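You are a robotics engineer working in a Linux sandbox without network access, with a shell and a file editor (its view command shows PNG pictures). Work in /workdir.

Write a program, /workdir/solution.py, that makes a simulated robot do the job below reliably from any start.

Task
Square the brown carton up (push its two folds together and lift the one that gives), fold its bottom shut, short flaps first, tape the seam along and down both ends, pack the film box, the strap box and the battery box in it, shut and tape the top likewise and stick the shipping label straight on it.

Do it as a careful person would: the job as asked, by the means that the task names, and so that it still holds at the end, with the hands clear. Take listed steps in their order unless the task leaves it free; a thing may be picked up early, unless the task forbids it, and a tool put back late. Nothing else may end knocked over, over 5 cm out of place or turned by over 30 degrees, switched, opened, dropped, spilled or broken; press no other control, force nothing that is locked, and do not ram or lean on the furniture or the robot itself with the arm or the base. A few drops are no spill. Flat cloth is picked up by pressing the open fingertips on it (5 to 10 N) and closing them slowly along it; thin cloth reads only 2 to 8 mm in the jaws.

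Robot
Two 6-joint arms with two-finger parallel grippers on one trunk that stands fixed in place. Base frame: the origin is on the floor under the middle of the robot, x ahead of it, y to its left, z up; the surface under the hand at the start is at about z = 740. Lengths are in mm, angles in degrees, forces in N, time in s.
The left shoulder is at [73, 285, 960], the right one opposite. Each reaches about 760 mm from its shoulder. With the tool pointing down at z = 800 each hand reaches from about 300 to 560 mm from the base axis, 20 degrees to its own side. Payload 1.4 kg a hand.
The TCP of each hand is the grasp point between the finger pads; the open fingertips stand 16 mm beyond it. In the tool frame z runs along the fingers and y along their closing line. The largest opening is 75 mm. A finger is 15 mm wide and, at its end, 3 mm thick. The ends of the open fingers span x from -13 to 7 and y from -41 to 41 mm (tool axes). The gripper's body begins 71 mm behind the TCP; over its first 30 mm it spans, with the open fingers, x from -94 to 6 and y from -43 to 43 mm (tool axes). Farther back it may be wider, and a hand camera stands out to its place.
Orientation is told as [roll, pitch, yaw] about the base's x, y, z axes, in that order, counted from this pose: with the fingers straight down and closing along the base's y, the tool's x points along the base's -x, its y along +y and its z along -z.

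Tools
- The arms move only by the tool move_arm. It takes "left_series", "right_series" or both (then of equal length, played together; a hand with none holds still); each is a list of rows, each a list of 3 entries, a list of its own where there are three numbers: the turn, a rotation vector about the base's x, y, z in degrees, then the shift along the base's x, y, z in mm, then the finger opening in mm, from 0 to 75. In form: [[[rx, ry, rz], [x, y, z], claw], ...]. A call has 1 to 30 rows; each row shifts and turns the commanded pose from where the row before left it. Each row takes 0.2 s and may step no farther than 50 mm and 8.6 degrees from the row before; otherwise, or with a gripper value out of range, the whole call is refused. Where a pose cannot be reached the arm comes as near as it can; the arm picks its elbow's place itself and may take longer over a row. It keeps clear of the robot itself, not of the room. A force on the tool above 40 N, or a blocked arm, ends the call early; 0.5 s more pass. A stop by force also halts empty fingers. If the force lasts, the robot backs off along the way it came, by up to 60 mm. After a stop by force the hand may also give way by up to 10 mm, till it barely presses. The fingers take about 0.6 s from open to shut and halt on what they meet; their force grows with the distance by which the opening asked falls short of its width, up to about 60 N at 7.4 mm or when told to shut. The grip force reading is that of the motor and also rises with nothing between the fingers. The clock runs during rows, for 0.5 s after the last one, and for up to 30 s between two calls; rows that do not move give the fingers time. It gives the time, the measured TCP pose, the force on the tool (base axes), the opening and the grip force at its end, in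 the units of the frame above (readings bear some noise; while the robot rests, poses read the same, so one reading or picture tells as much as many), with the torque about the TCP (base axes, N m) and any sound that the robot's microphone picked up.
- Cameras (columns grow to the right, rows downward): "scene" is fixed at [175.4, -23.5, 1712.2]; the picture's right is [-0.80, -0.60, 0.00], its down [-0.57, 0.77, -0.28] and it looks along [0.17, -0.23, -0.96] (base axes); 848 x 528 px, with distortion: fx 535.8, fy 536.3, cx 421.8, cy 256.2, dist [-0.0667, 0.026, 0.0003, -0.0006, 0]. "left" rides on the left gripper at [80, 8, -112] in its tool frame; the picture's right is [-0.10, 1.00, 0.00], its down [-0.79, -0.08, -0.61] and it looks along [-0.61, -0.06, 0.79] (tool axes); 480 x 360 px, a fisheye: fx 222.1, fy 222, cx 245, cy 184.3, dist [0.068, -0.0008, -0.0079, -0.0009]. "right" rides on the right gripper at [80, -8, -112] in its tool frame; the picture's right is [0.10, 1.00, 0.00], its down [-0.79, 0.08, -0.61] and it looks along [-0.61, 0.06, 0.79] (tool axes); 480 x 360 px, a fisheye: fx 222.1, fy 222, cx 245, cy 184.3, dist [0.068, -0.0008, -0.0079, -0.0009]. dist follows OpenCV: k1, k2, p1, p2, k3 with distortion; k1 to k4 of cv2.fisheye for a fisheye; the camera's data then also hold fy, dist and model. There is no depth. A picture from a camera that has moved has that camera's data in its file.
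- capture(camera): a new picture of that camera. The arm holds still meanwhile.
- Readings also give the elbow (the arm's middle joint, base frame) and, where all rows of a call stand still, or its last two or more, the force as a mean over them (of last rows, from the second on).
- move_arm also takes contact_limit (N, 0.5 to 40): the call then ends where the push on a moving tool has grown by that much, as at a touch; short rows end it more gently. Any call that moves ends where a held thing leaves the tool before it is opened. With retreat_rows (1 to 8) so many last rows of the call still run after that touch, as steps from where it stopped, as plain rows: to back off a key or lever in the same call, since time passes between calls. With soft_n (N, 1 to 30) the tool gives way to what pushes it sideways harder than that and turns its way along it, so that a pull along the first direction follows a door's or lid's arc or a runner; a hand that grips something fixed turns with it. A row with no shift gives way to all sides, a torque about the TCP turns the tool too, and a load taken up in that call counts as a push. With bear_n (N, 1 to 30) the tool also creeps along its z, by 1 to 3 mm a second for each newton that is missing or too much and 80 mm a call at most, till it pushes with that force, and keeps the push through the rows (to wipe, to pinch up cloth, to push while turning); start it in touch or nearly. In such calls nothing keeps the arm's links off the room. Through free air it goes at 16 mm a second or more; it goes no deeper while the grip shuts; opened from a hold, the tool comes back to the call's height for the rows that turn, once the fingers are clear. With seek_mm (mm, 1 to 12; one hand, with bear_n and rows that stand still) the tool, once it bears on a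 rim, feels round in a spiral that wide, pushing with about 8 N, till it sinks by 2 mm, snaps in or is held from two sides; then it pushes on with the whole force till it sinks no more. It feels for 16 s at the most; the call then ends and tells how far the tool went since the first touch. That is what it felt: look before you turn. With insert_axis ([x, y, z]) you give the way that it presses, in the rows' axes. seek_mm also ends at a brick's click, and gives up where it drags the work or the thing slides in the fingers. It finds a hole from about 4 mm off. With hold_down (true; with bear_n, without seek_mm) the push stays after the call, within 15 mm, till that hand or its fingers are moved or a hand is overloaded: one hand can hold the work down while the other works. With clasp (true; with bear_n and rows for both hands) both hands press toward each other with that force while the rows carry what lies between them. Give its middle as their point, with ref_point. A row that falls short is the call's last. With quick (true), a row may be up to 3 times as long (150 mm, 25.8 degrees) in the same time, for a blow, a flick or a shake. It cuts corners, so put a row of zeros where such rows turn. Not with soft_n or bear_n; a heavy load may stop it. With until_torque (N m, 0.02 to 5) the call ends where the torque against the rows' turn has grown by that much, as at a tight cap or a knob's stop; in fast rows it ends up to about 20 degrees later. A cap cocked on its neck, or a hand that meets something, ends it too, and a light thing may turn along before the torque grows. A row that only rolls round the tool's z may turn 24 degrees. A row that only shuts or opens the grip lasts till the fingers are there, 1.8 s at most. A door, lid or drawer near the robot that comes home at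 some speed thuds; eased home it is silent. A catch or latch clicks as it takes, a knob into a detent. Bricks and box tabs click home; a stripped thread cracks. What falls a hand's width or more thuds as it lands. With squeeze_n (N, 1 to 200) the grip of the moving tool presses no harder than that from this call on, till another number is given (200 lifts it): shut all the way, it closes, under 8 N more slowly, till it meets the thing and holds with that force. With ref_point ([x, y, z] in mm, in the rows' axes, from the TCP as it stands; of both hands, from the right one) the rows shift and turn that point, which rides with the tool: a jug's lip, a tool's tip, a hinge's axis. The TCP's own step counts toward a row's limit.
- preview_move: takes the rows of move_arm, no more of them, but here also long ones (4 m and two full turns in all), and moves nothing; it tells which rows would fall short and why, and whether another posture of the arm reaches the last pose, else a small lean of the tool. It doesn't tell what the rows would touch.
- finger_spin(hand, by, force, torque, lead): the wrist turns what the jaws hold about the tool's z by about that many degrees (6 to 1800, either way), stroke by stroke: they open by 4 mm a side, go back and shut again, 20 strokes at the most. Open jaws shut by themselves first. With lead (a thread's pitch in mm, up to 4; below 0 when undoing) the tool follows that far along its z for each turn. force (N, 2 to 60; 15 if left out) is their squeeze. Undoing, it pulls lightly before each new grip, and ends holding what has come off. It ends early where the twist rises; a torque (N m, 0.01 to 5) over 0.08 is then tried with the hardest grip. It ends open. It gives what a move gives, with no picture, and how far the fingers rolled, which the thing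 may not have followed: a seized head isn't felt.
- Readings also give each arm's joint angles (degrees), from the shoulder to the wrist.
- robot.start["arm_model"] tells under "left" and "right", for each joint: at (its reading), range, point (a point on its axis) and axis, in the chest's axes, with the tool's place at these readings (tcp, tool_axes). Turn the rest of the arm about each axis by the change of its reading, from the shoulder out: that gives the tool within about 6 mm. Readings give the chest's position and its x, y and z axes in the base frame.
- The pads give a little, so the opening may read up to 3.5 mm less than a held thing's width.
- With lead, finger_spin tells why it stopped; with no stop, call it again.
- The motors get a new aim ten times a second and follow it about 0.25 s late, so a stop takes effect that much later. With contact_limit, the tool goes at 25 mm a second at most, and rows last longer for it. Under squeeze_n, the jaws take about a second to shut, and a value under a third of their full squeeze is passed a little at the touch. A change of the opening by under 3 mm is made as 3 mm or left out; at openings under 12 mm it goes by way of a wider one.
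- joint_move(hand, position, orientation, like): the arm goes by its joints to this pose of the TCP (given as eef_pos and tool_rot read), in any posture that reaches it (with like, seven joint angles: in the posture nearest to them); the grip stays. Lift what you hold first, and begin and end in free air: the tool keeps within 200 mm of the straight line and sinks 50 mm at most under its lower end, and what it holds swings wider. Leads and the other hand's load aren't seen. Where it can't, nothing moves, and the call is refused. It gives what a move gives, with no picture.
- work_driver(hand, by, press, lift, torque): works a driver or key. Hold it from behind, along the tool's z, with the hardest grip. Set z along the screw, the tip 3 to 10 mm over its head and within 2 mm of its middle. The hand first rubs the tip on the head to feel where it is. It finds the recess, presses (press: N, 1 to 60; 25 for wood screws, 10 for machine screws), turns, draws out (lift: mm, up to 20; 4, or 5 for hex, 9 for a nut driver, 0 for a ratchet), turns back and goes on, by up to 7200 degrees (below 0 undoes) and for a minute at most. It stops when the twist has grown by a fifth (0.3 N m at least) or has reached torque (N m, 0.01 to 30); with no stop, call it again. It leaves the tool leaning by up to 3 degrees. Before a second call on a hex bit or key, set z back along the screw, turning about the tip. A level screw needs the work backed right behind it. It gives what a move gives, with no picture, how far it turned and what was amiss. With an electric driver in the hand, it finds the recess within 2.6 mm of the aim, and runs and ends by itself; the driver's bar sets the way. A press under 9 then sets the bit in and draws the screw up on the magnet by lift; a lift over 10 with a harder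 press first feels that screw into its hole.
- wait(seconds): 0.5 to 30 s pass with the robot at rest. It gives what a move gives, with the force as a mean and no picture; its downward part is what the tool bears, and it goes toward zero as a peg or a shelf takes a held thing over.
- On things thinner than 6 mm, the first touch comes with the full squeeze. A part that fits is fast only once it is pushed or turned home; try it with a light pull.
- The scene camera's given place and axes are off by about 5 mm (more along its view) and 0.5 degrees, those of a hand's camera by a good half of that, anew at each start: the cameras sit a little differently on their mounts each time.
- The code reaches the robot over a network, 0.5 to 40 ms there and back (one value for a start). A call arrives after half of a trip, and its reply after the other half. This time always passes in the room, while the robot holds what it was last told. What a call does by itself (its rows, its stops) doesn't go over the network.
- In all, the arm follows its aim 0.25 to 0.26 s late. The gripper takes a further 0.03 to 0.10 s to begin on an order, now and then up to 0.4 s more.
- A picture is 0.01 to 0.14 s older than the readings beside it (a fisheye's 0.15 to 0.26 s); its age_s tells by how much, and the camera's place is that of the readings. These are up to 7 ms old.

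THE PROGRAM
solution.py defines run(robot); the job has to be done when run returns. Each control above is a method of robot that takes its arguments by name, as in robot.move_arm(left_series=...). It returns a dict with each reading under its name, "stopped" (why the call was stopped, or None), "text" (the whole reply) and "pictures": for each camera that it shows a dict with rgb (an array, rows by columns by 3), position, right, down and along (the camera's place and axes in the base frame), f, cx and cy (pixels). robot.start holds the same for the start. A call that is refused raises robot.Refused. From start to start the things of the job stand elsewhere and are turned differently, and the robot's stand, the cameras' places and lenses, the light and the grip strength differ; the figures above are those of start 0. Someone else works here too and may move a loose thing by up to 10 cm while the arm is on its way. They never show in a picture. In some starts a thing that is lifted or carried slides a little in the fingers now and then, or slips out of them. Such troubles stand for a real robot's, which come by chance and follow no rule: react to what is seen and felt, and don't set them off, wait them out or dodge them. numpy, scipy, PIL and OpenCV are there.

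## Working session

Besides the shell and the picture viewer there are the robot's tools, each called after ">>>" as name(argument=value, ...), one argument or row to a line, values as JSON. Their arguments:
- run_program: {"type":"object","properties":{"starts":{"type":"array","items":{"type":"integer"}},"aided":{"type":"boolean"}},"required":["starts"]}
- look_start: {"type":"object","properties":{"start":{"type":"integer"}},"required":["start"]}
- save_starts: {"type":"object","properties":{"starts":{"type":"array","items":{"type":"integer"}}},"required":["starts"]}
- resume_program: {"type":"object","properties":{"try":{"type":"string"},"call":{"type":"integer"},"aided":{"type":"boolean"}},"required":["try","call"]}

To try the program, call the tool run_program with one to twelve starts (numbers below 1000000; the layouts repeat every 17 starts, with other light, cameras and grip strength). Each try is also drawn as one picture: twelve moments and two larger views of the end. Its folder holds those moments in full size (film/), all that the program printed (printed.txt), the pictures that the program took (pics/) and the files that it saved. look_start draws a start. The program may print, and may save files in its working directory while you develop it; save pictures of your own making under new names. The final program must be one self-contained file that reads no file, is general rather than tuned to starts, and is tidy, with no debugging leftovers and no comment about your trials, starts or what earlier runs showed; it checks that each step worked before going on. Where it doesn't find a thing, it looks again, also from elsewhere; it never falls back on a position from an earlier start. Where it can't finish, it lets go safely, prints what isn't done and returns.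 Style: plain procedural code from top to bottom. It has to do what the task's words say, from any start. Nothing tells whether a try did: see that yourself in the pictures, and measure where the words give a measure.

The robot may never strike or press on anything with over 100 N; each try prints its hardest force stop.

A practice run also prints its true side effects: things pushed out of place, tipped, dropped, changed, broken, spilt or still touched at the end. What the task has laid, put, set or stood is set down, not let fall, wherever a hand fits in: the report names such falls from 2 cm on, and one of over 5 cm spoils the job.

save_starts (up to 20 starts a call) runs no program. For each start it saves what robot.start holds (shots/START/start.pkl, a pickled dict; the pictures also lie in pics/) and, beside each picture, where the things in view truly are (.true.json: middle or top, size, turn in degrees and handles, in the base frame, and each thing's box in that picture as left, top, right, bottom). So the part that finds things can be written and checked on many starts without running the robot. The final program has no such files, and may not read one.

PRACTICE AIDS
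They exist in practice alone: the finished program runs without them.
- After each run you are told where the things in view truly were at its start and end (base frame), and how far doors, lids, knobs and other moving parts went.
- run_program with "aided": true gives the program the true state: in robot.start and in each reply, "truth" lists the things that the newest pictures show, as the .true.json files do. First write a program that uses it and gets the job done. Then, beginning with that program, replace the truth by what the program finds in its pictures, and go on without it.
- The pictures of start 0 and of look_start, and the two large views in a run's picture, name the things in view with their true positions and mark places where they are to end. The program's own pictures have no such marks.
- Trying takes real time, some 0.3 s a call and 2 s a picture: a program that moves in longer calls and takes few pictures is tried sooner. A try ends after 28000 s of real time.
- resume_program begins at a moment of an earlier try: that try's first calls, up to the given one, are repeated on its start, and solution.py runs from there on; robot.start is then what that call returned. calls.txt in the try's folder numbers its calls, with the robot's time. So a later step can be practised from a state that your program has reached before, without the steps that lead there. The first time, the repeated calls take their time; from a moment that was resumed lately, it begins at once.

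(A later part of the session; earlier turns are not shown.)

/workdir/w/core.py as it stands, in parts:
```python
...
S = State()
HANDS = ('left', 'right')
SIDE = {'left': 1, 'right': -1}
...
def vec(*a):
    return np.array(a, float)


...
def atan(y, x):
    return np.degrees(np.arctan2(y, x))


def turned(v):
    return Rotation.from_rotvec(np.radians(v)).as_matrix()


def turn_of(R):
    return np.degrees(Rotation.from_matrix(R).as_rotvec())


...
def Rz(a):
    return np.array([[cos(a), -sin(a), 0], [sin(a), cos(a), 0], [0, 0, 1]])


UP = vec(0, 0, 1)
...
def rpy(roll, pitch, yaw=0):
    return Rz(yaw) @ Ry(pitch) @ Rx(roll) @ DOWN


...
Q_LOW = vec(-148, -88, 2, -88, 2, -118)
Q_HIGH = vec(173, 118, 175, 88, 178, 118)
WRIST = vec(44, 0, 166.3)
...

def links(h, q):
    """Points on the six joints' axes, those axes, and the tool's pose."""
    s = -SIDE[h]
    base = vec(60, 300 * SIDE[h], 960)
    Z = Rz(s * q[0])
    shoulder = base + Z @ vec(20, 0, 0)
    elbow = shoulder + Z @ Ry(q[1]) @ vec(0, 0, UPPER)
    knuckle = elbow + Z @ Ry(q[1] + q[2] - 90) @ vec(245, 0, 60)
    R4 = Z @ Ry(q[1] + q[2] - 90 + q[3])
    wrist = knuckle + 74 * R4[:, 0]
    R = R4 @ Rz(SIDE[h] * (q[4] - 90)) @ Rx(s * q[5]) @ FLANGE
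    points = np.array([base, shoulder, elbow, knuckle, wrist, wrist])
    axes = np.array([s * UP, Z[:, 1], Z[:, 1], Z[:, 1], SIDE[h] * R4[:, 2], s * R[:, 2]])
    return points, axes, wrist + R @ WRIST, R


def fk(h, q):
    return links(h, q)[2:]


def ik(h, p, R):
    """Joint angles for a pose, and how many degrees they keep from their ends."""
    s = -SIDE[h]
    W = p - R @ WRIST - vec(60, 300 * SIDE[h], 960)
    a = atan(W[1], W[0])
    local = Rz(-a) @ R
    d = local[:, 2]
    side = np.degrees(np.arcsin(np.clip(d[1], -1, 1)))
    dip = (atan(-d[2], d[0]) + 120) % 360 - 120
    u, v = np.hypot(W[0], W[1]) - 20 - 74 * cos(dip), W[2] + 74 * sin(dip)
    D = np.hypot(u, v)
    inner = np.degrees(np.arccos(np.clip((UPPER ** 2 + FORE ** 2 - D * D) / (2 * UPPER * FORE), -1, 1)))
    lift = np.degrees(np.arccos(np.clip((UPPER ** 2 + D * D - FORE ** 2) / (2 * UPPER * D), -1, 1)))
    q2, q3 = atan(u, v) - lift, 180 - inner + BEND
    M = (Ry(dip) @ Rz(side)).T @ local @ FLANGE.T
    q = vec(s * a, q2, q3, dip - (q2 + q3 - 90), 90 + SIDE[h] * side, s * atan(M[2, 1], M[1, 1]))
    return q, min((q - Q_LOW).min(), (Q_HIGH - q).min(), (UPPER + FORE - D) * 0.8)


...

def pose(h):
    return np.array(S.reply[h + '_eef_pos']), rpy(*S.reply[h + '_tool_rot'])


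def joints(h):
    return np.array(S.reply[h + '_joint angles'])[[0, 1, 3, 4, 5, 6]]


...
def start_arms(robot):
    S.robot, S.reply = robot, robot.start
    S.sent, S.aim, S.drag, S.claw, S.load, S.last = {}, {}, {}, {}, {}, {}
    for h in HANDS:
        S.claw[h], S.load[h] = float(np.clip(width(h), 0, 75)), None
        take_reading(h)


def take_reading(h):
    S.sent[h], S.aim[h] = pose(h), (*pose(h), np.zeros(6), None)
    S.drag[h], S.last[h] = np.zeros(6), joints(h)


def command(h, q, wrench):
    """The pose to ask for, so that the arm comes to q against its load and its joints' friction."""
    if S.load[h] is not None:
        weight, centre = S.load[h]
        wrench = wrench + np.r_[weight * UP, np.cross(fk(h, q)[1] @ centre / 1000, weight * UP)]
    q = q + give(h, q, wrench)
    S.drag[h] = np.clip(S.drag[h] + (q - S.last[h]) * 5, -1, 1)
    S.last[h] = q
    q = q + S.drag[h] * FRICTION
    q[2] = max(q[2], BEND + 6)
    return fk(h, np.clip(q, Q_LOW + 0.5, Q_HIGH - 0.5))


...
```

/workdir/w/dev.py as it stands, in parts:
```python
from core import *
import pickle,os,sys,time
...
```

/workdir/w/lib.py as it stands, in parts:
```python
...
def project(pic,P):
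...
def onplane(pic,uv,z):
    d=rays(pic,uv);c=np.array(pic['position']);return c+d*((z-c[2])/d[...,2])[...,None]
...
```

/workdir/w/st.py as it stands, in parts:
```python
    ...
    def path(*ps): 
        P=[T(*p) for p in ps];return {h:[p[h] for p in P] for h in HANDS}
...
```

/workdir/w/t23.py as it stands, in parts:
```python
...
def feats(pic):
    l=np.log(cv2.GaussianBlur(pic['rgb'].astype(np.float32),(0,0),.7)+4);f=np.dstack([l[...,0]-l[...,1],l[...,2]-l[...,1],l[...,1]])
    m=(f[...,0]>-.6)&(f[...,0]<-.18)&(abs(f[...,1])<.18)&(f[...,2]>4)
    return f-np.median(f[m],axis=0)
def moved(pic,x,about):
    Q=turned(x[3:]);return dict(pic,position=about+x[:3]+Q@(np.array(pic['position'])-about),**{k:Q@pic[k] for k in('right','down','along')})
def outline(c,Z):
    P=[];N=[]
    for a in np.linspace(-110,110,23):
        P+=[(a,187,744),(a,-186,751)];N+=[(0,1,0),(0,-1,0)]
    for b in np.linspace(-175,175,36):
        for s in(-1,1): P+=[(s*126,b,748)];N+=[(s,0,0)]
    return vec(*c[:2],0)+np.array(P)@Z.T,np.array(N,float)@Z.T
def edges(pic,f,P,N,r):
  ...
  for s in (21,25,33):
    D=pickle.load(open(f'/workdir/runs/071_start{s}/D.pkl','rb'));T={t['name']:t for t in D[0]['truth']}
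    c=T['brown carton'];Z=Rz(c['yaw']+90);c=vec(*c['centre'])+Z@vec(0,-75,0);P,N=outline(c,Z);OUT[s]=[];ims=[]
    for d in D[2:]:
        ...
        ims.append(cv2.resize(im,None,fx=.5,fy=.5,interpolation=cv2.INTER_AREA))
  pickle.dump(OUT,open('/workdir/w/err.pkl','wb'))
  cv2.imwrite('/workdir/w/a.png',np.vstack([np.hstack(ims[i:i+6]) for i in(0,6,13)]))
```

View /workdir/w/a.png

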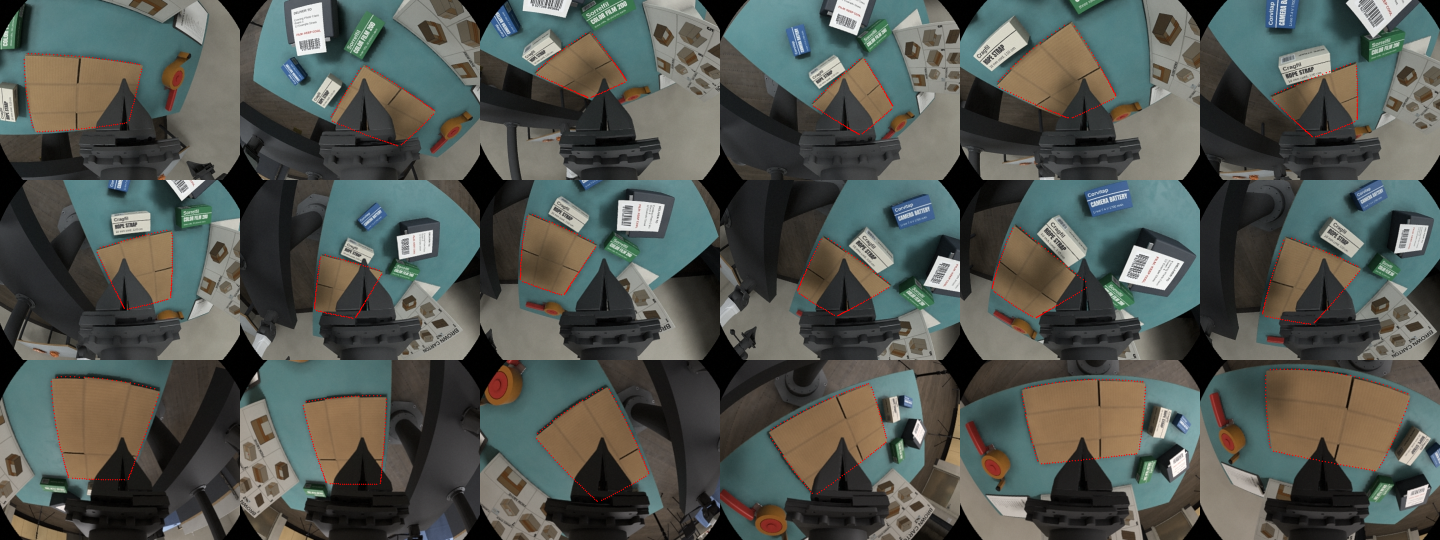

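```bash
cd /workdir
cat > w/t24.py <<'E'
import sys; sys.path.insert(0,'/workdir/w')
from t23 import *
OUT=pickle.load(open('/workdir/w/err.pkl','rb'))
M=[]
for s in (21,25,33):
    D=pickle.load(open(f'/workdir/runs/071_start{s}/D.pkl','rb'));T={t['name']:t for t in D[0]['truth']}
    c=T['brown carton'];Z=Rz(c['yaw']+90);c=vec(*c['centre'])+Z@vec(0,-75,0);P,N=outline(c,Z)
    for d,o in zip(D[2:],OUT[s]):
        h=d['cam'];pic=d['pic'];p,R=d['pose'][h];Q,U,n=edges(moved(pic,o[2],p),feats(pic),P,N,4)
        M.append(dict(s=s,h=h,q=ik(h,p,R)[0],p=p,R=R,pic={k:v for k,v in pic.items() if k!='rgb'},L=(Q-vec(*c[:2],0))@Z,c=vec(*c[:2],0),Z=Z,U=U,n=n,drag=d['drag'][h],x=o[2]))
pickle.dump(M,open('/workdir/w/M.pkl','wb'))
E
python3 w/t24.py; cat > w/t25.py <<'E'
import sys; sys.path.insert(0,'/workdir/w')
from t23 import *
M=pickle.load(open('/workdir/w/M.pkl','rb'))
def grav(h,q):
    pts,ax,p,R=links(h,q);t=np.zeros(6)
    for m,c,k in((1.0,p+R@vec(-40,0,-110),6),(.5,pts[4],4),(.8,pts[3],3),(1.2,pts[2],2)):
        t[:k]+=(ax[:k]*np.cross((c-pts[:k])/1000,-9.81*m*UP)).sum(1)
    return t
for m in M: m['g']=grav(m['h'],m['q'])
keys=sorted({(m['s'],m['h']) for m in M});starts=sorted({m['s'] for m in M})
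def fit(spec,verbose=True):
    idx={};sig=[]
    def add(name,s): idx[name]=slice(len(sig),len(sig)+len(s));sig.extend(s)
    for k in keys: add(('q',k),spec['q']);add(('t',k),spec['t']);add(('f',k),spec.get('f',[1e-6]*3));add(('c',k),spec.get('c',[1e-6]*6))
    for s in starts: add(('b',s),[.5,.5,.3])
    add('g',spec.get('g',[1e-6]*6));add('bl',spec.get('bl',[1e-6]*6));add('dr',spec.get('dr',[1e-6]*6));add('dim',[2]*4+[3]*3)
    sig=np.array(sig)
    def one(x,m):
        k=(m['s'],m['h']);q=m['q']+x[idx['q',k]]+(x[idx['g']]+x[idx['c',k]])*m['g']+x[idx['bl']]*np.tanh(m['g']/.05)+x[idx['dr']]*m['drag']
        p,R=fk(m['h'],q);t=x[idx['t',k]];p=p+R@t[:3];R=R@turned(t[3:]);Q=R@m['R'].T;pic=m['pic'];f=x[idx['f',k]]
        pic=dict(pic,position=p+Q@(np.array(pic['position'])-m['p']),f=pic['f']*(1+f[0]/100),fy=pic['fy']*(1+f[0]/100),cx=pic['cx']+f[1],cy=pic['cy']+f[2],**{a:Q@pic[a] for a in('right','down','along')})
        L=m['L'].copy();d=x[idx['dim']];A,B=L[:,1]>186,L[:,1]<-185;C=~(A|B)
        L[A,1]+=d[0];L[B,1]+=d[1];L[C&(L[:,0]>0),0]+=d[2];L[C&(L[:,0]<0),0]+=d[3];L[A,2]+=d[4];L[B,2]+=d[5];L[C,2]+=d[6]
        b=x[idx['b',m['s']]];W=m['c']+vec(b[0],b[1],0)+L@(Rz(b[2])@m['Z']).T
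        return ((project(pic,W)-m['U'])*m['n']).sum(1)
    free=sig>1e-5
    def full(z): x=np.zeros(len(sig));x[free]=z*sig[free];return x
    o=least_squares(lambda z:np.concatenate([one(full(z),m) for m in M]+[z]),np.zeros(free.sum()),loss='soft_l1',max_nfev=12)
    x=full(o.x);print('cost',round(o.cost),'rms %.2f'%np.std(o.fun))
    if verbose:
        np.set_printoptions(precision=2)
        for k in keys: print(k,*[f'{n} {x[idx[n,k]]}' for n in 'qtfc' if sig[idx[n,k]].max()>1e-5])
        for n in('g','bl','dr','dim'): print(n,x[idx[n]],end=' ')
        print()
if __name__=='__main__':
    fit(dict(q=[3]*6,t=[2.5]*3+[.3]*3),0)
    fit(dict(q=[3]*6,t=[10]*3+[4]*3),0)
    fit(dict(q=[3]*6,t=[2.5]*3+[.3]*3,g=[.3]*3+[2]*3,bl=[.5]*6,dr=[.5]*6))
    fit(dict(q=[3]*6,t=[10]*3+[4]*3,g=[.3]*3+[2]*3,bl=[.5]*6,dr=[.5]*6))
E
time python3 w/t25.py
```

```text
cost 4308 rms 1.44
cost 3791 rms 1.33
cost 2891 rms 1.12
(21, 'left') q [ 0.94  0.99 -1.63 -0.17 -0.49  5.5 ] t [ 1.46 -4.84 -1.02 -0.41  0.31  0.  ]
(21, 'right') q [-0.09  0.37 -0.68  1.47  1.21 -5.1 ] t [-2.69 -0.39  2.29 -0.56  0.44 -0.03]
(25, 'left') q [-0.6   1.35 -1.59  3.11  0.85 -2.08] t [-4.72 -1.05 -4.96 -0.26  0.47  0.03]
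(25, 'right') q [ 1.01 -0.   -0.37 -0.91  0.9  -1.41] t [ 7.47 -0.66  0.44 -0.7  -1.09 -0.  ]
(33, 'left') q [ 0.49  1.15 -1.1   2.69  1.35  0.32] t [-1.24 -2.    0.07  0.09  0.22  0.02]
(33, 'right') q [-1.   -0.11  0.25  2.6  -0.99 -2.18] t [-4.99  0.24  6.08 -0.59  0.05 -0.02]
g [ 0.    0.03  0.03  0.6   0.38 -0.31] bl [ 0.    0.1  -0.14  0.07  0.09 -0.74] dr [-0.14 -0.06  0.01 -0.04 -0.15 -0.04] dim [-3.47 -0.86 -4.44 -5.76 -4.   -6.78 -5.7 ] 
cost 3773 rms 1.32
(21, 'left') q [ 0.22  0.17 -0.42  0.11 -0.29  2.15] t [ 4.42 -6.52 -2.66 -0.31 -0.42 -3.05]
(21, 'right') q [ 0.94 -0.26 -0.46  1.62  1.32 -1.65] t [-3.59  0.27  0.9  -0.29  0.51 -2.99]
(25, 'left') q [-0.56  0.49 -0.3   2.29  1.16 -0.92] t [-5.48 -0.06 -3.97 -0.1   0.34  1.65]
(25, 'right') q [ 0.5  -0.35 -0.1  -0.67  1.   -0.47] t [ 7.41 -0.04 -2.58 -0.52 -1.02 -0.8 ]
(33, 'left') q [-0.45  0.35  0.09  1.62  1.37 -0.14] t [-2.53  0.31 -1.58  0.48  0.37  0.21]
(33, 'right') q [-1.45 -0.15 -0.25  2.44 -0.84 -0.97] t [-7.18  0.18  3.26 -0.36  0.54 -1.77]
g [-0.    0.04 -0.07  0.52 -0.62 -0.03] bl [ 0.    0.01 -0.04  0.08  0.08 -0.04] dr [-0.15 -0.05  0.02 -0.04 -0.14  0.05] dim [-0.94  0.03  0.43 -1.47 -0.55 -1.13  0.35] 
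real	0m55.274s
user	1m3.789s
sys	0m0.168s
```

```bash
cd /workdir; python3 - <<'E'
import sys; sys.path.insert(0,'/workdir/w')
from dev import *
D=pickle.load(open(f'/workdir/runs/071_start33/D.pkl','rb'))
T={}
for t in D[0]['truth']+sum([d['truth'] for d in D[1:]],[]): T[t['name']]=t
for n,t in sorted(T.items()):
    print(n,{k:v for k,v in t.items() if k in('centre','size','yaw','tilt','foot_top_z','pivot')})
print({k:v for k,v in D[20]['pic'].items() if k!='rgb'})
cv2.imwrite('/workdir/w/a.png',np.hstack([cv2.resize(D[k]['pic']['rgb'][:280,:,::-1],None,fx=1.7,fy=1.7,interpolation=cv2.INTER_CUBIC) for k in(15,19)]))
E
```

```text
battery box {'centre': [395.0, 232.0, 755.0], 'size': [76.0, 48.0, 30.0], 'yaw': 62.0, 'tilt': 0, 'foot_top_z': [740.0, 770.0]}
brown carton {'centre': [392.0, -61.0, 742.0], 'size': [220.0, 101.0, 4.0], 'yaw': -90.0, 'tilt': 0, 'foot_top_z': [740.0, 743.0]}
brown carton back bottom flap {'centre': [304.0, -211.0, 751.0], 'pivot': [342.0, -211.0, 751.0]}
brown carton back top flap {'centre': [482.0, -211.0, 751.0], 'pivot': [443.0, -211.0, 751.0]}
brown carton back wall {'centre': [393.0, -211.0, 751.0], 'pivot': [393.0, -321.0, 749.0]}
brown carton front bottom flap {'centre': [303.0, -62.0, 742.0], 'pivot': [341.0, -61.0, 742.0]}
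brown carton front top flap {'centre': [481.0, -61.0, 742.0], 'pivot': [443.0, -61.0, 742.0]}
brown carton inside {'size': [208.0, 138.0], 'yaw': -90.0}
brown carton left bottom flap {'centre': [307.0, -26.0, 748.0], 'pivot': [345.0, -26.0, 748.0]}
brown carton left top flap {'centre': [477.0, -26.0, 748.0], 'pivot': [439.0, -26.0, 748.0]}
brown carton left wall {'centre': [392.0, -26.0, 748.0], 'pivot': [392.0, -101.0, 749.0]}
brown carton right bottom flap {'centre': [308.0, -247.0, 744.0], 'pivot': [346.0, -246.0, 744.0]}
brown carton right top flap {'centre': [478.0, -246.0, 744.0], 'pivot': [440.0, -246.0, 744.0]}
brown carton right wall {'centre': [393.0, -246.0, 744.0], 'pivot': [393.0, -171.0, 743.0]}
carton leaflet {'centre': [783.0, -154.0, 873.0], 'size': [420.0, 193.0, 265.0], 'yaw': -87.0, 'tilt': 0, 'foot_top_z': [740.0, 1005.0]}
film box {'centre': [590.0, 92.0, 759.0], 'size': [114.0, 56.0, 38.0], 'yaw': 1.0, 'tilt': 0, 'foot_top_z': [740.0, 778.0]}
label feeder {'centre': [562.0, 227.0, 777.0], 'size': [120.0, 118.0, 75.0], 'yaw': -56.0, 'tilt': 0, 'foot_top_z': [740.0, 815.0]}
red tape gun {'centre': [464.0, -516.0, 769.0], 'size': [307.0, 125.0, 58.0], 'yaw': 10.0, 'tilt': 0, 'foot_top_z': [740.0, 798.0]}
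shipping label {'centre': [540.0, 213.0, 815.0], 'size': [76.0, 114.0, 0.0], 'yaw': -56.0, 'tilt': 0, 'foot_top_z': [814.0, 816.0]}
strap box {'centre': [390.0, 107.0, 760.0], 'size': [100.0, 50.0, 40.0], 'yaw': -8.0, 'tilt': 0, 'foot_top_z': [740.0, 780.0]}
{'position': array([ 278.1, -110.8, 1020.3]), 'right': array([-0.1,  1. , -0.2]), 'down': array([0.8, 0.2, 0.6]), 'along': array([ 0.6, -0.1, -0.8]), 'f': 222.1, 'cx': 245.0, 'cy': 184.3, 'fy': 222.0, 'dist': array([ 0.1, -0. , -0. , -0. ]), 'model': 'fisheye', 'age_s': 0.231}
```

View /workdir/w/a.png

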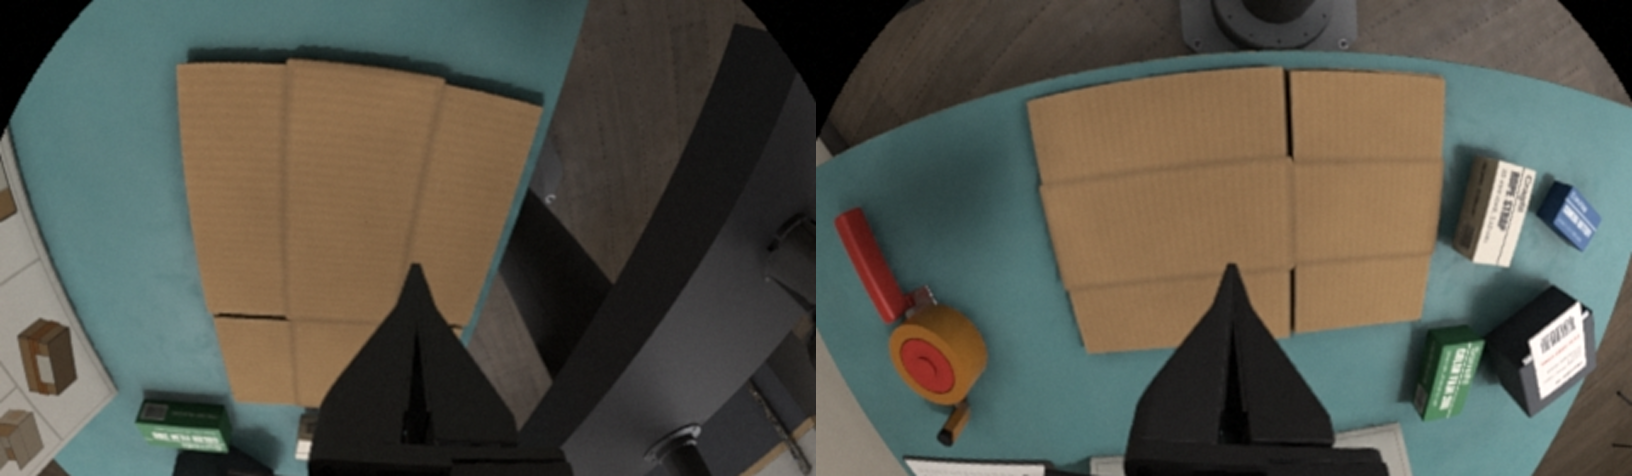

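```bash
cd /workdir; cat > w/t26.py <<'E'
import sys; sys.path.insert(0,'/workdir/w')
from t23 import *
def outline2():
    A=[];B=[];N=[]
    for a in np.arange(-115,116,10):
        e=185 if abs(a)<48 else 182
        if 40<abs(a)<60: continue
        A+=[(a,e,747.3),(a,-e,752.5)];B+=[(a,e,743.5),(a,-e,752.5)];N+=[(0,1,0),(0,-1,0)]
    for b in np.arange(-175,176,10):
        if 25<b<45: continue
        for s in(-1,1):
            A+=[(s*126,b,752.5) if b<35 else (s*122,b,752.5-(b-35)*.035)];B+=[(s*126,b,752.5 if b<35 else 743.5)];N+=[(s,0,0)]
    return np.array(A,float),np.array(B,float),np.array(N,float)
def outer(pic,A,B,N):
    C=np.array(pic['position']);f=lambda P:((C+(P-C)*((740-C[2])/(P[:,2]-C[2]))[:,None])*N).sum(1)
    return np.where((f(A)>f(B))[:,None],A,B)
def find(pic,f,P,N,r,kind):
    uv=project(pic,P);t=project(pic,P+np.cross(N,UP))-uv;n=np.c_[t[:,1],-t[:,0]];n/=np.linalg.norm(n,axis=1)[:,None];n*=np.sign(((project(pic,P+N)-uv)*n).sum(1))[:,None]
    s=np.arange(-r-4,r+4.1,.5);X=uv[:,None]+s[:,None]*n[:,None]
    a,b,l,R,G=[map_coordinates(m,[X[...,1],X[...,0]],order=1,cval=9) for m in(f[...,0],f[...,1],f[...,2],pic['rgb'][...,0].astype(float),pic['rgb'][...,1].astype(float))]
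    teal=(abs(a)<.16)&(abs(b)<.13)&(l>-.6);brown=(a>.42)&(a<.85)&(b<-.2)
    if kind=='blank': v=R;ok=np.roll(brown,5,1)&np.roll(brown,8,1)&~np.roll(brown,-5,1)&(np.roll(a,-8,1)<.25)
    else: v=G-R;ok=np.roll(teal,5,1)&np.roll(teal,8,1)&(np.roll(a,-5,1)>.33)&(np.roll(a,-8,1)>.33)&(np.roll(a,-8,1)<.55)&(np.roll(b,-8,1)>-.2)&(np.roll(l,-8,1)>-1.3)
    g=(np.roll(v,2,1)-np.roll(v,-2,1));g2=g*ok;g2[:,:8]=0;g2[:,-8:]=0;j=g2.argmax(1);i=np.arange(len(P));K=g2[i,j]>10
    w=np.stack([np.maximum(g[i,j+k]-.3*g[i,j],0) for k in range(-3,4)],1)+1e-9;d=s[j]+.5*(w@np.arange(-3,4))/w.sum(1)
    return np.flatnonzero(K),(uv+n*d[:,None])[K],n[K]
def table(e):
    P=[];N=[];W=[]
    for y in np.arange(e[2]+30,e[3]-20,25): P+=[(e[0],y,740),(e[1],y,740)];N+=[(-1,0,0),(1,0,0)];W+=[0,1]
    for x in np.arange(e[0]+30,e[1]-20,25): P+=[(x,e[2],740),(x,e[3],740)];N+=[(0,-1,0),(0,1,0)];W+=[2,3]
    return np.array(P),np.array(N,float),np.array(W)
if __name__=='__main__':
  OUT=pickle.load(open('/workdir/w/err.pkl','rb'));M=[];ims=[]
  for s,g in ((21,(414,-466)),(25,(514,-566)),(33,(464,-516))):
    D=pickle.load(open(f'/workdir/runs/071_start{s}/D.pkl','rb'));T={t['name']:t for t in D[0]['truth']}
    c=T['brown carton'];Z=Rz(c['yaw']+90);c=vec(*c['centre'][:2],0)+Z@vec(0,-75,0);A,B,N=outline2();A,B,N=c+A@Z.T,c+B@Z.T,N@Z.T
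    e=vec(g[0]-214,g[0]-214+700,g[1]-234,g[1]-234+1200)
    if len(sys.argv)>1: e=vec(g[0],g[0],g[1],g[1])+vec(*map(float,sys.argv[1:]))
    PT,NT,WT=table(e);E=[[],[],[],[]]
    for d,o in zip(D[2:],OUT[s]):
        h=d['cam'];pic=d['pic'];f=feats(pic);p,R=d['pose'][h];x=o[2].copy()
        if x[2]<-15: x[:]=0
        P=outer(pic,A,B,N)
        for r in(15,8,4,3):
            K,U,n=find(moved(pic,x,p),f,P,N,r,'blank');K2,U2,n2=find(moved(pic,x,p),f,PT,NT,r if len(sys.argv)>1 else 20,'table')
            Q=np.r_[P[K],PT[K2]];UU=np.r_[U,U2];nn=np.r_[n,n2];w=np.r_[np.ones(len(K)),np.ones(len(K2))*(len(sys.argv)>1)]
            res=lambda x:np.r_[w*((project(moved(pic,x,p),Q)-UU)*nn).sum(1),x/[30,30,30,10,10,10]]
            o2=least_squares(res,x,loss='soft_l1',f_scale=.5);x=o2.x
        G=onplane(moved(pic,x,p),U2,740)
        for k,q in zip(WT[K2],G): E[k].append(q[k//2]-g[k//2])
        M.append(dict(s=s,h=h,q=ik(h,p,R)[0],p=p,R=R,pic={k:v for k,v in pic.items() if k!='rgb'},Q=Q,nb=len(K),W=WT[K2],c=c,Z=Z,U=UU,n=nn,drag=d['drag'][h],x=x,H=o2.jac.T@o2.jac,mad=np.median(abs(res(x)[:-6][w>0]))))
        im=pic['rgb'][:,:,::-1].copy()
        for u in UU: cv2.circle(im,tuple(map(int,u)),2,(0,0,255),-1)
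        ims.append(cv2.resize(im,None,fx=.5,fy=.5,interpolation=cv2.INTER_AREA))
    print(s,[(len(k),np.percentile(k,[25,50,75]).round() if k else 0) for k in E])
  print('mad',np.percentile([m['mad'] for m in M],[10,50,90,100])*100)
  pickle.dump(M,open('/workdir/w/M.pkl','wb'))
  cv2.imwrite('/workdir/w/a.png',np.vstack([np.hstack(ims[i:i+6]) for i in(0,20,45)]))
E
python3 w/t26.py
```

```text
21 [(544, array([-214., -212., -211.])), (104, array([481., 487., 492.])), (297, array([-264., -255., -248.])), (96, array([934., 951., 957.]))]
25 [(603, array([-215., -212., -209.])), (125, array([480., 486., 491.])), (234, array([-264., -251., -244.])), (124, array([939., 943., 952.]))]
33 [(577, array([-214., -213., -212.])), (128, array([484., 490., 494.])), (225, array([-267., -253., -247.])), (125, array([934., 940., 946.]))]
mad [11.5 23.  44.3 54.2]
```

```bash
cd /workdir; python3 w/t26.py -214 486 -254 946; cat > w/t25.py <<'E'
import sys; sys.path.insert(0,'/workdir/w')
from t23 import *
M=pickle.load(open('/workdir/w/M.pkl','rb'))
def grav(h,q):
    pts,ax,p,R=links(h,q);t=np.zeros(6)
    for m,c,k in((1.0,p+R@vec(-40,0,-110),6),(.5,pts[4],4),(.8,pts[3],3),(1.2,pts[2],2)):
        t[:k]+=(ax[:k]*np.cross((c-pts[:k])/1000,-9.81*m*UP)).sum(1)
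    return t
for m in M: m['g']=grav(m['h'],m['q'])
keys=sorted({(m['s'],m['h']) for m in M});starts=sorted({m['s'] for m in M})
def fit(spec,verbose=True):
    idx={};sig=[];O=1e-6
    def add(name,s): idx[name]=np.arange(len(sig),len(sig)+len(s));sig.extend(s)
    for k in keys: add(('q',k),spec['q']);add(('t',k),spec['t']);add(('f',k),spec.get('f',[O]*3));add(('c',k),spec.get('c',[O]*6));add(('o',k),spec.get('o',[O]*6))
    for s in starts: add(('b',s),[.5,.5,.3,2,2,2,2])
    add('g',spec.get('g',[O]*6));add('bl',spec.get('bl',[O]*6));add('dr',spec.get('dr',[O]*6));add('dim',[.3,.3,1])
    sig=np.array(sig)
    def one(x,m):
        k=(m['s'],m['h']);q=m['q']+x[idx['q',k]]+(x[idx['g']]+x[idx['c',k]])*m['g']+x[idx['bl']]*np.tanh(m['g']/.05)+x[idx['dr']]*m['drag']
        p,R=fk(m['h'],q);t=x[idx['t',k]];p=p+R@t[:3];R=R@turned(t[3:]);o=x[idx['o',k]];B=vec(60,300*SIDE[m['h']],960);p=B+o[:3]+turned(o[3:])@(p-B);R=turned(o[3:])@R
        Q=R@m['R'].T;pic=m['pic'];f=x[idx['f',k]]
        pic=dict(pic,position=p+Q@(np.array(pic['position'])-m['p']),f=pic['f']*(1+f[0]/100),fy=pic['fy']*(1+f[0]/100),cx=pic['cx']+f[1],cy=pic['cy']+f[2],**{a:Q@pic[a] for a in('right','down','along')})
        W=m['Q'].copy();d=x[idx['dim']];b=x[idx['b',m['s']]];n=m['nb']
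        W[:n]=m['c']+vec(b[0],b[1],d[2])+((W[:n]-m['c'])@m['Z']*vec(1+d[0]/100,1+d[1]/100,1))@(Rz(b[2])@m['Z']).T
        W[np.arange(n,len(W)),m['W']//2]+=b[3+m['W']]
        return ((project(pic,W)-m['U'])*m['n']).sum(1)
    x=np.zeros(len(sig))
    for it in range(7):
        H=np.diag(1/sig**2);g=x/sig**2;rs=[]
        for m in M:
            k=(m['s'],m['h']);ii=np.concatenate([idx[n,k] for n in 'qtfco']+[idx['b',m['s']]]+[idx[n] for n in('g','bl','dr','dim')]);ii=ii[sig[ii]>1e-5]
            r=one(x,m);J=np.zeros((len(r),len(ii)))
            for j,i in enumerate(ii): y=x.copy();y[i]+=.01;J[:,j]=(one(y,m)-r)/.01
            w=1/np.sqrt(1+(r/.5)**2);H[np.ix_(ii,ii)]+=J.T@(J*w[:,None]);g[ii]+=J.T@(r*w);rs.append(r)
        x-=np.linalg.solve(H,g)
    r=np.concatenate(rs);print(list(spec),'cost',round((np.sqrt(1+(r/.5)**2)-1).sum()),'mad %.2f'%np.median(abs(r)))
    if verbose:
        np.set_printoptions(precision=2)
        for k in keys: print(k,*[f'{n} {x[idx[n,k]]}' for n in 'qtfco' if sig[idx[n,k]].max()>1e-5])
        for n in('g','bl','dr','dim'): print(n,x[idx[n]],end=' ')
        print([x[idx['b',s]].round(1) for s in starts])
if __name__=='__main__':
    b=dict(q=[3]*6,t=[2.5]*3+[.3]*3);g=dict(g=[.3]*3+[2]*3);bl=dict(bl=[.5]*6,dr=[.5]*6)
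    fit(b,0);fit(dict(b,**g),0);fit(dict(b,**g,**bl));fit(dict(b,**g,**bl,f=[1,2,2]),0);fit(dict(b,**g,**bl,o=[3,3,3,.5,.5,.5]),0);fit(dict(b,**g,**bl,c=[.1]*3+[.5]*3),0)
E
time python3 w/t25.py
```

```text
21 [(557, array([-214., -214., -213.])), (96, array([485., 486., 487.])), (276, array([-256., -255., -254.])), (97, array([942., 945., 946.]))]
25 [(599, array([-214., -214., -213.])), (119, array([485., 486., 488.])), (203, array([-256., -254., -253.])), (124, array([942., 944., 945.]))]
33 [(581, array([-214., -214., -213.])), (121, array([486., 487., 490.])), (197, array([-255., -254., -253.])), (127, array([942., 943., 945.]))]
mad [16.5 28.9 46.  56.7]
['q', 't'] cost 10419 mad 0.62
['q', 't', 'g'] cost 9979 mad 0.59
['q', 't', 'g', 'bl', 'dr'] cost 8613 mad 0.51
(21, 'left') q [ 0.41  0.73 -0.96 -0.49 -0.48  5.39] t [ 5.55 -5.08 -5.53 -0.27 -0.09  0.  ]
(21, 'right') q [ 0.51  0.56 -1.68  2.42  1.28 -5.12] t [-2.19  0.39  0.65 -0.24  0.08 -0.06]
(25, 'left') q [-0.58  1.75 -1.76  2.78  1.17 -2.77] t [-1.14  0.61 -7.33  0.09 -0.29  0.02]
(25, 'right') q [ 0.61 -0.7   0.31 -1.13  0.98 -1.11] t [ 7.01  2.64 -5.03 -0.17 -0.75 -0.04]
(33, 'left') q [ 0.07  1.03 -0.86  2.49  1.46  0.05] t [ 0.77 -0.85 -2.93  0.29 -0.16  0.01]
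(33, 'right') q [-0.91  0.61 -1.21  3.59 -0.76 -2.28] t [-4.22  1.55  2.05 -0.28 -0.11 -0.04]
g [ 0.    0.02 -0.    0.36 -0.99  0.08] bl [ 0.    0.11 -0.17  0.09  0.1  -0.21] dr [-0.11 -0.07  0.04 -0.02 -0.11 -0.01] dim [0.39 0.4  0.36] [array([  0.2,  -4.5,  -0.2,  -0.2,   0.1, -12.8, -10.5]), array([ 0.2,  1.5, -0.4,  0.2, -3.4, -6.1, -8. ]), array([ -6.8,  -0.2,   0.1,  -7.4, -10. ,  -3.8,  -7.6])]
['q', 't', 'g', 'bl', 'dr', 'f'] cost 8391 mad 0.50
['q', 't', 'g', 'bl', 'dr', 'o'] cost 5324 mad 0.33
['q', 't', 'g', 'bl', 'dr', 'c'] cost 7516 mad 0.45
real	0m17.712s
user	0m17.854s
sys	0m0.056s
```

```bash
cd /workdir; cat >> w/t25.py <<'E'
E
python3 - <<'E'
import sys; sys.path.insert(0,'/workdir/w')
from t25 import *
b=dict(q=[3]*6,t=[2.5]*3+[.3]*3);g=dict(g=[.3]*3+[2]*3);bl=dict(bl=[.5]*6,dr=[.5]*6);O=1e-6
fit(dict(b,o=[10,10,10,O,O,O]),0)
fit(dict(b,o=[O,O,O,2,2,2]),0)
fit(dict(b,o=[10,10,10,2,2,O]),0)
fit(dict(b,**g,o=[10,10,10,2,2,O]),0)
fit(dict(b,**g,**bl,o=[10,10,10,2,2,O]))
fit(dict(b,**g,**bl,o=[10,10,10,2,2,O],t=[10]*3+[3]*3),0)
E
```

```text
['q', 't', 'o'] cost 7616 mad 0.47
['q', 't', 'o'] cost 8889 mad 0.52
['q', 't', 'o'] cost 6879 mad 0.43
['q', 't', 'g', 'o'] cost 6704 mad 0.41
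['q', 't', 'g', 'bl', 'dr', 'o'] cost 5313 mad 0.33
(21, 'left') q [ 0.43 -0.03 -1.25 -0.59 -0.78  5.53] t [ 2.05 -2.33 -4.9  -0.01  0.31 -0.03] o [-6.82  9.06 -3.12  0.76 -0.07  0.  ]
(21, 'right') q [ 0.45  0.07 -0.06  1.62  1.11 -5.01] t [-0.82  0.79 -2.25 -0.07  0.09 -0.06] o [ 5.35  6.43 -2.34  0.12 -0.45  0.  ]
(25, 'left') q [ 0.24  0.79 -0.96  2.73  0.68 -1.92] t [ 0.87  0.21 -5.28  0.15 -0.45  0.02] o [ 8.96  0.81  2.85  0.89 -0.16  0.  ]
(25, 'right') q [ 0.43  2.   -0.5  -2.19  1.15 -1.16] t [ 1.84  2.27 -2.35 -0.11 -0.15 -0.04] o [-12.41  -0.39   4.41   0.42  -1.49   0.  ]
(33, 'left') q [ 0.38  1.2  -0.84  2.48  0.73  0.47] t [ 1.65 -1.25 -2.1   0.38 -0.28  0.01] o [ 8.57  1.8   0.2   0.88 -0.91  0.  ]
(33, 'right') q [-0.38  0.27  0.54  2.97 -1.14 -1.69] t [-2.71  1.76  0.27 -0.33 -0.31 -0.04] o [14.06  0.26 -3.42 -0.14 -1.03  0.  ]
g [ 0.    0.    0.01  0.21  0.07 -0.08] bl [ 0.    0.12 -0.09  0.06  0.05 -0.17] dr [-0.13 -0.05 -0.02 -0.07 -0.13 -0.11] dim [0.25 0.12 0.8 ] [array([-0.1,  0.8, -0.2, -0.3,  1.6, -7.3, -6.4]), array([-0.1,  0.7, -0.6,  0.2,  1.7, -4.4, -5.8]), array([-0.1,  0.8,  0.1, -0.3,  0.9, -5.8, -7.2])]
['q', 't', 'g', 'bl', 'dr', 'o'] cost 5309 mad 0.33
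```

```bash
cd /workdir
cp w/core.py w/core_old.py; sed -i 's/^from core import \*/from core_old import */' w/dev.py; grep -l "from core import" w/*.py
python3 - <<'E'
import re
s=open('/workdir/w/core.py').read()
s=s.replace('''def links(h, q):
    """Points on the six joints' axes, those axes, and the tool's pose."""
    s = -SIDE[h]
    base = vec(60, 300 * SIDE[h], 960)
    Z = Rz(s * q[0])
''','''def arm_model(h, errors=np.zeros(12)):
    """An arm's place, its tilt and its joints' zeros, given how these differ from the drawing."""
    return vec(60, 300 * SIDE[h], 960) + errors[:3], turned(errors[3:6]), errors[6:12]


DRAWING = {h: arm_model(h) for h in HANDS}


def links(h, q, arm=None):
    """Points on the six joints' axes, those axes, and the tool's pose."""
    base, tilt, zeros = arm or S.arm[h]
    s, q = -SIDE[h], q + zeros
    Z = tilt @ Rz(s * q[0])
''')
s=s.replace('''np.array([s * UP, Z[:, 1]''','''np.array([s * Z[:, 2], Z[:, 1]''')
s=s.replace('''def fk(h, q):
    return links(h, q)[2:]''','''def fk(h, q, arm=None):
    return links(h, q, arm)[2:]''')
s=s.replace('''    s = -SIDE[h]
    W = p - R @ WRIST - vec(60, 300 * SIDE[h], 960)
    a = atan(W[1], W[0])
    local = Rz(-a) @ R
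''','''    base, tilt, zeros = S.arm[h]
    s = -SIDE[h]
    W = (p - R @ WRIST - base) @ tilt
    a = atan(W[1], W[0])
    local = Rz(-a) @ tilt.T @ R
''')
s=s.replace('''s * atan(M[2, 1], M[1, 1]))
    return q,''','''s * atan(M[2, 1], M[1, 1])) - zeros
    return q,''')
s=s.replace('''def pose(h):
    return np.array(S.reply[h + '_eef_pos']), rpy(*S.reply[h + '_tool_rot'])
''','''def read_pose(h):
    return np.array(S.reply[h + '_eef_pos']), rpy(*S.reply[h + '_tool_rot'])


def pose(h):
    return fk(h, joints(h))
''')
s=s.replace("S.sent[h], S.aim[h] = pose(h), (*pose(h)","S.sent[h], S.aim[h] = read_pose(h), (*pose(h)")
s=s.replace("    S.robot, S.reply = robot, robot.start\n","    S.robot, S.reply, S.arm = robot, robot.start, dict(DRAWING)\n")
s=s.replace("return fk(h, np.clip(q, Q_LOW + 0.5, Q_HIGH - 0.5))","return fk(h, np.clip(q, Q_LOW + 0.5, Q_HIGH - 0.5), DRAWING[h])")
open('/workdir/w/core.py','w').write(s)
E
cat w/clear.py; python3 - <<'E'
import sys; sys.path.insert(0,'/workdir/w')
from core import *
import pickle
S.arm=dict(DRAWING);E=[]
D=pickle.load(open(f'/workdir/runs/071_start33/D.pkl','rb'))
for d in D[2:]:
    h=d['cam'];p,R=fk(h,d['q'][h]);E.append(np.r_[p-d['pose'][h][0],turn_of(R@d['pose'][h][1].T)])
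print(np.round(np.mean(E,0),2),np.round(np.std(E,0),2))
S.arm['left']=arm_model('left',np.random.randn(12));print(ik('left',*fk('left',vec(10,20,90,40,80,30))))
E
```

```text
w/clear.py
from core import *
def capsules(h,q,claw=40,gunal=None):
    P,ax,p,R=links(h,q);T=lambda *a:p+R@vec(*a)
    e,k=P[2],P[3];f=unit(k-e);up=np.cross(f,ax[1]);bend=e+55*up+30*f
    C=[(P[0],P[1],60,'base'),(P[1],e,48,'upper'),(e,bend,48,'elbow'),(bend,k,42,'fore'),(k,P[4],45,'wrist'),(P[4],T(-44,0,-110),40,'neck'),
       (T(-75,-25,-88),T(-75,25,-88),22,'body'),(T(-12,-25,-88),T(-12,25,-88),22,'body'),(T(-44,-25,-90),T(-44,25,-90),25,'body'),(T(0,0,-130),T(80,0,-112),16,'cam')]
    C+=[(T(-15,s*(claw/2+8),-65),T(-3,s*(claw/2+2),10),10,'finger') for s in (1,-1)]
    if gunal is not None:
        G=lambda u,v:T((u+60)*cos(gunal),-(v+17),(u+60)*sin(gunal))
        C+=[(G(-145,-17),G(-20,-17),18,'handle'),(G(37,8),G(37,8),58,'roll'),(G(80,-30),G(125,-32),30,'head')]
    return C
def clearance(A,B):
    best=(1e9,)
    t=np.linspace(0,1,9)[:,None]
    for a in A:
        pa=a[0]+t*(a[1]-a[0])
        for b in B:
            pb=b[0]+t*(b[1]-b[0]);d=np.linalg.norm(pa[:,None]-pb[None],axis=2).min()-a[2]-b[2]
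            if d<best[0]: best=(round(d),a[3],b[3])
    return best
[ 0.08 -0.04  0.11 -0.01  0.    0.01] [0.23 0.22 0.21 0.05 0.06 0.05]
(array([10., 20., 90., 40., 80., 30.]), np.float64(47.99999999999993))
```

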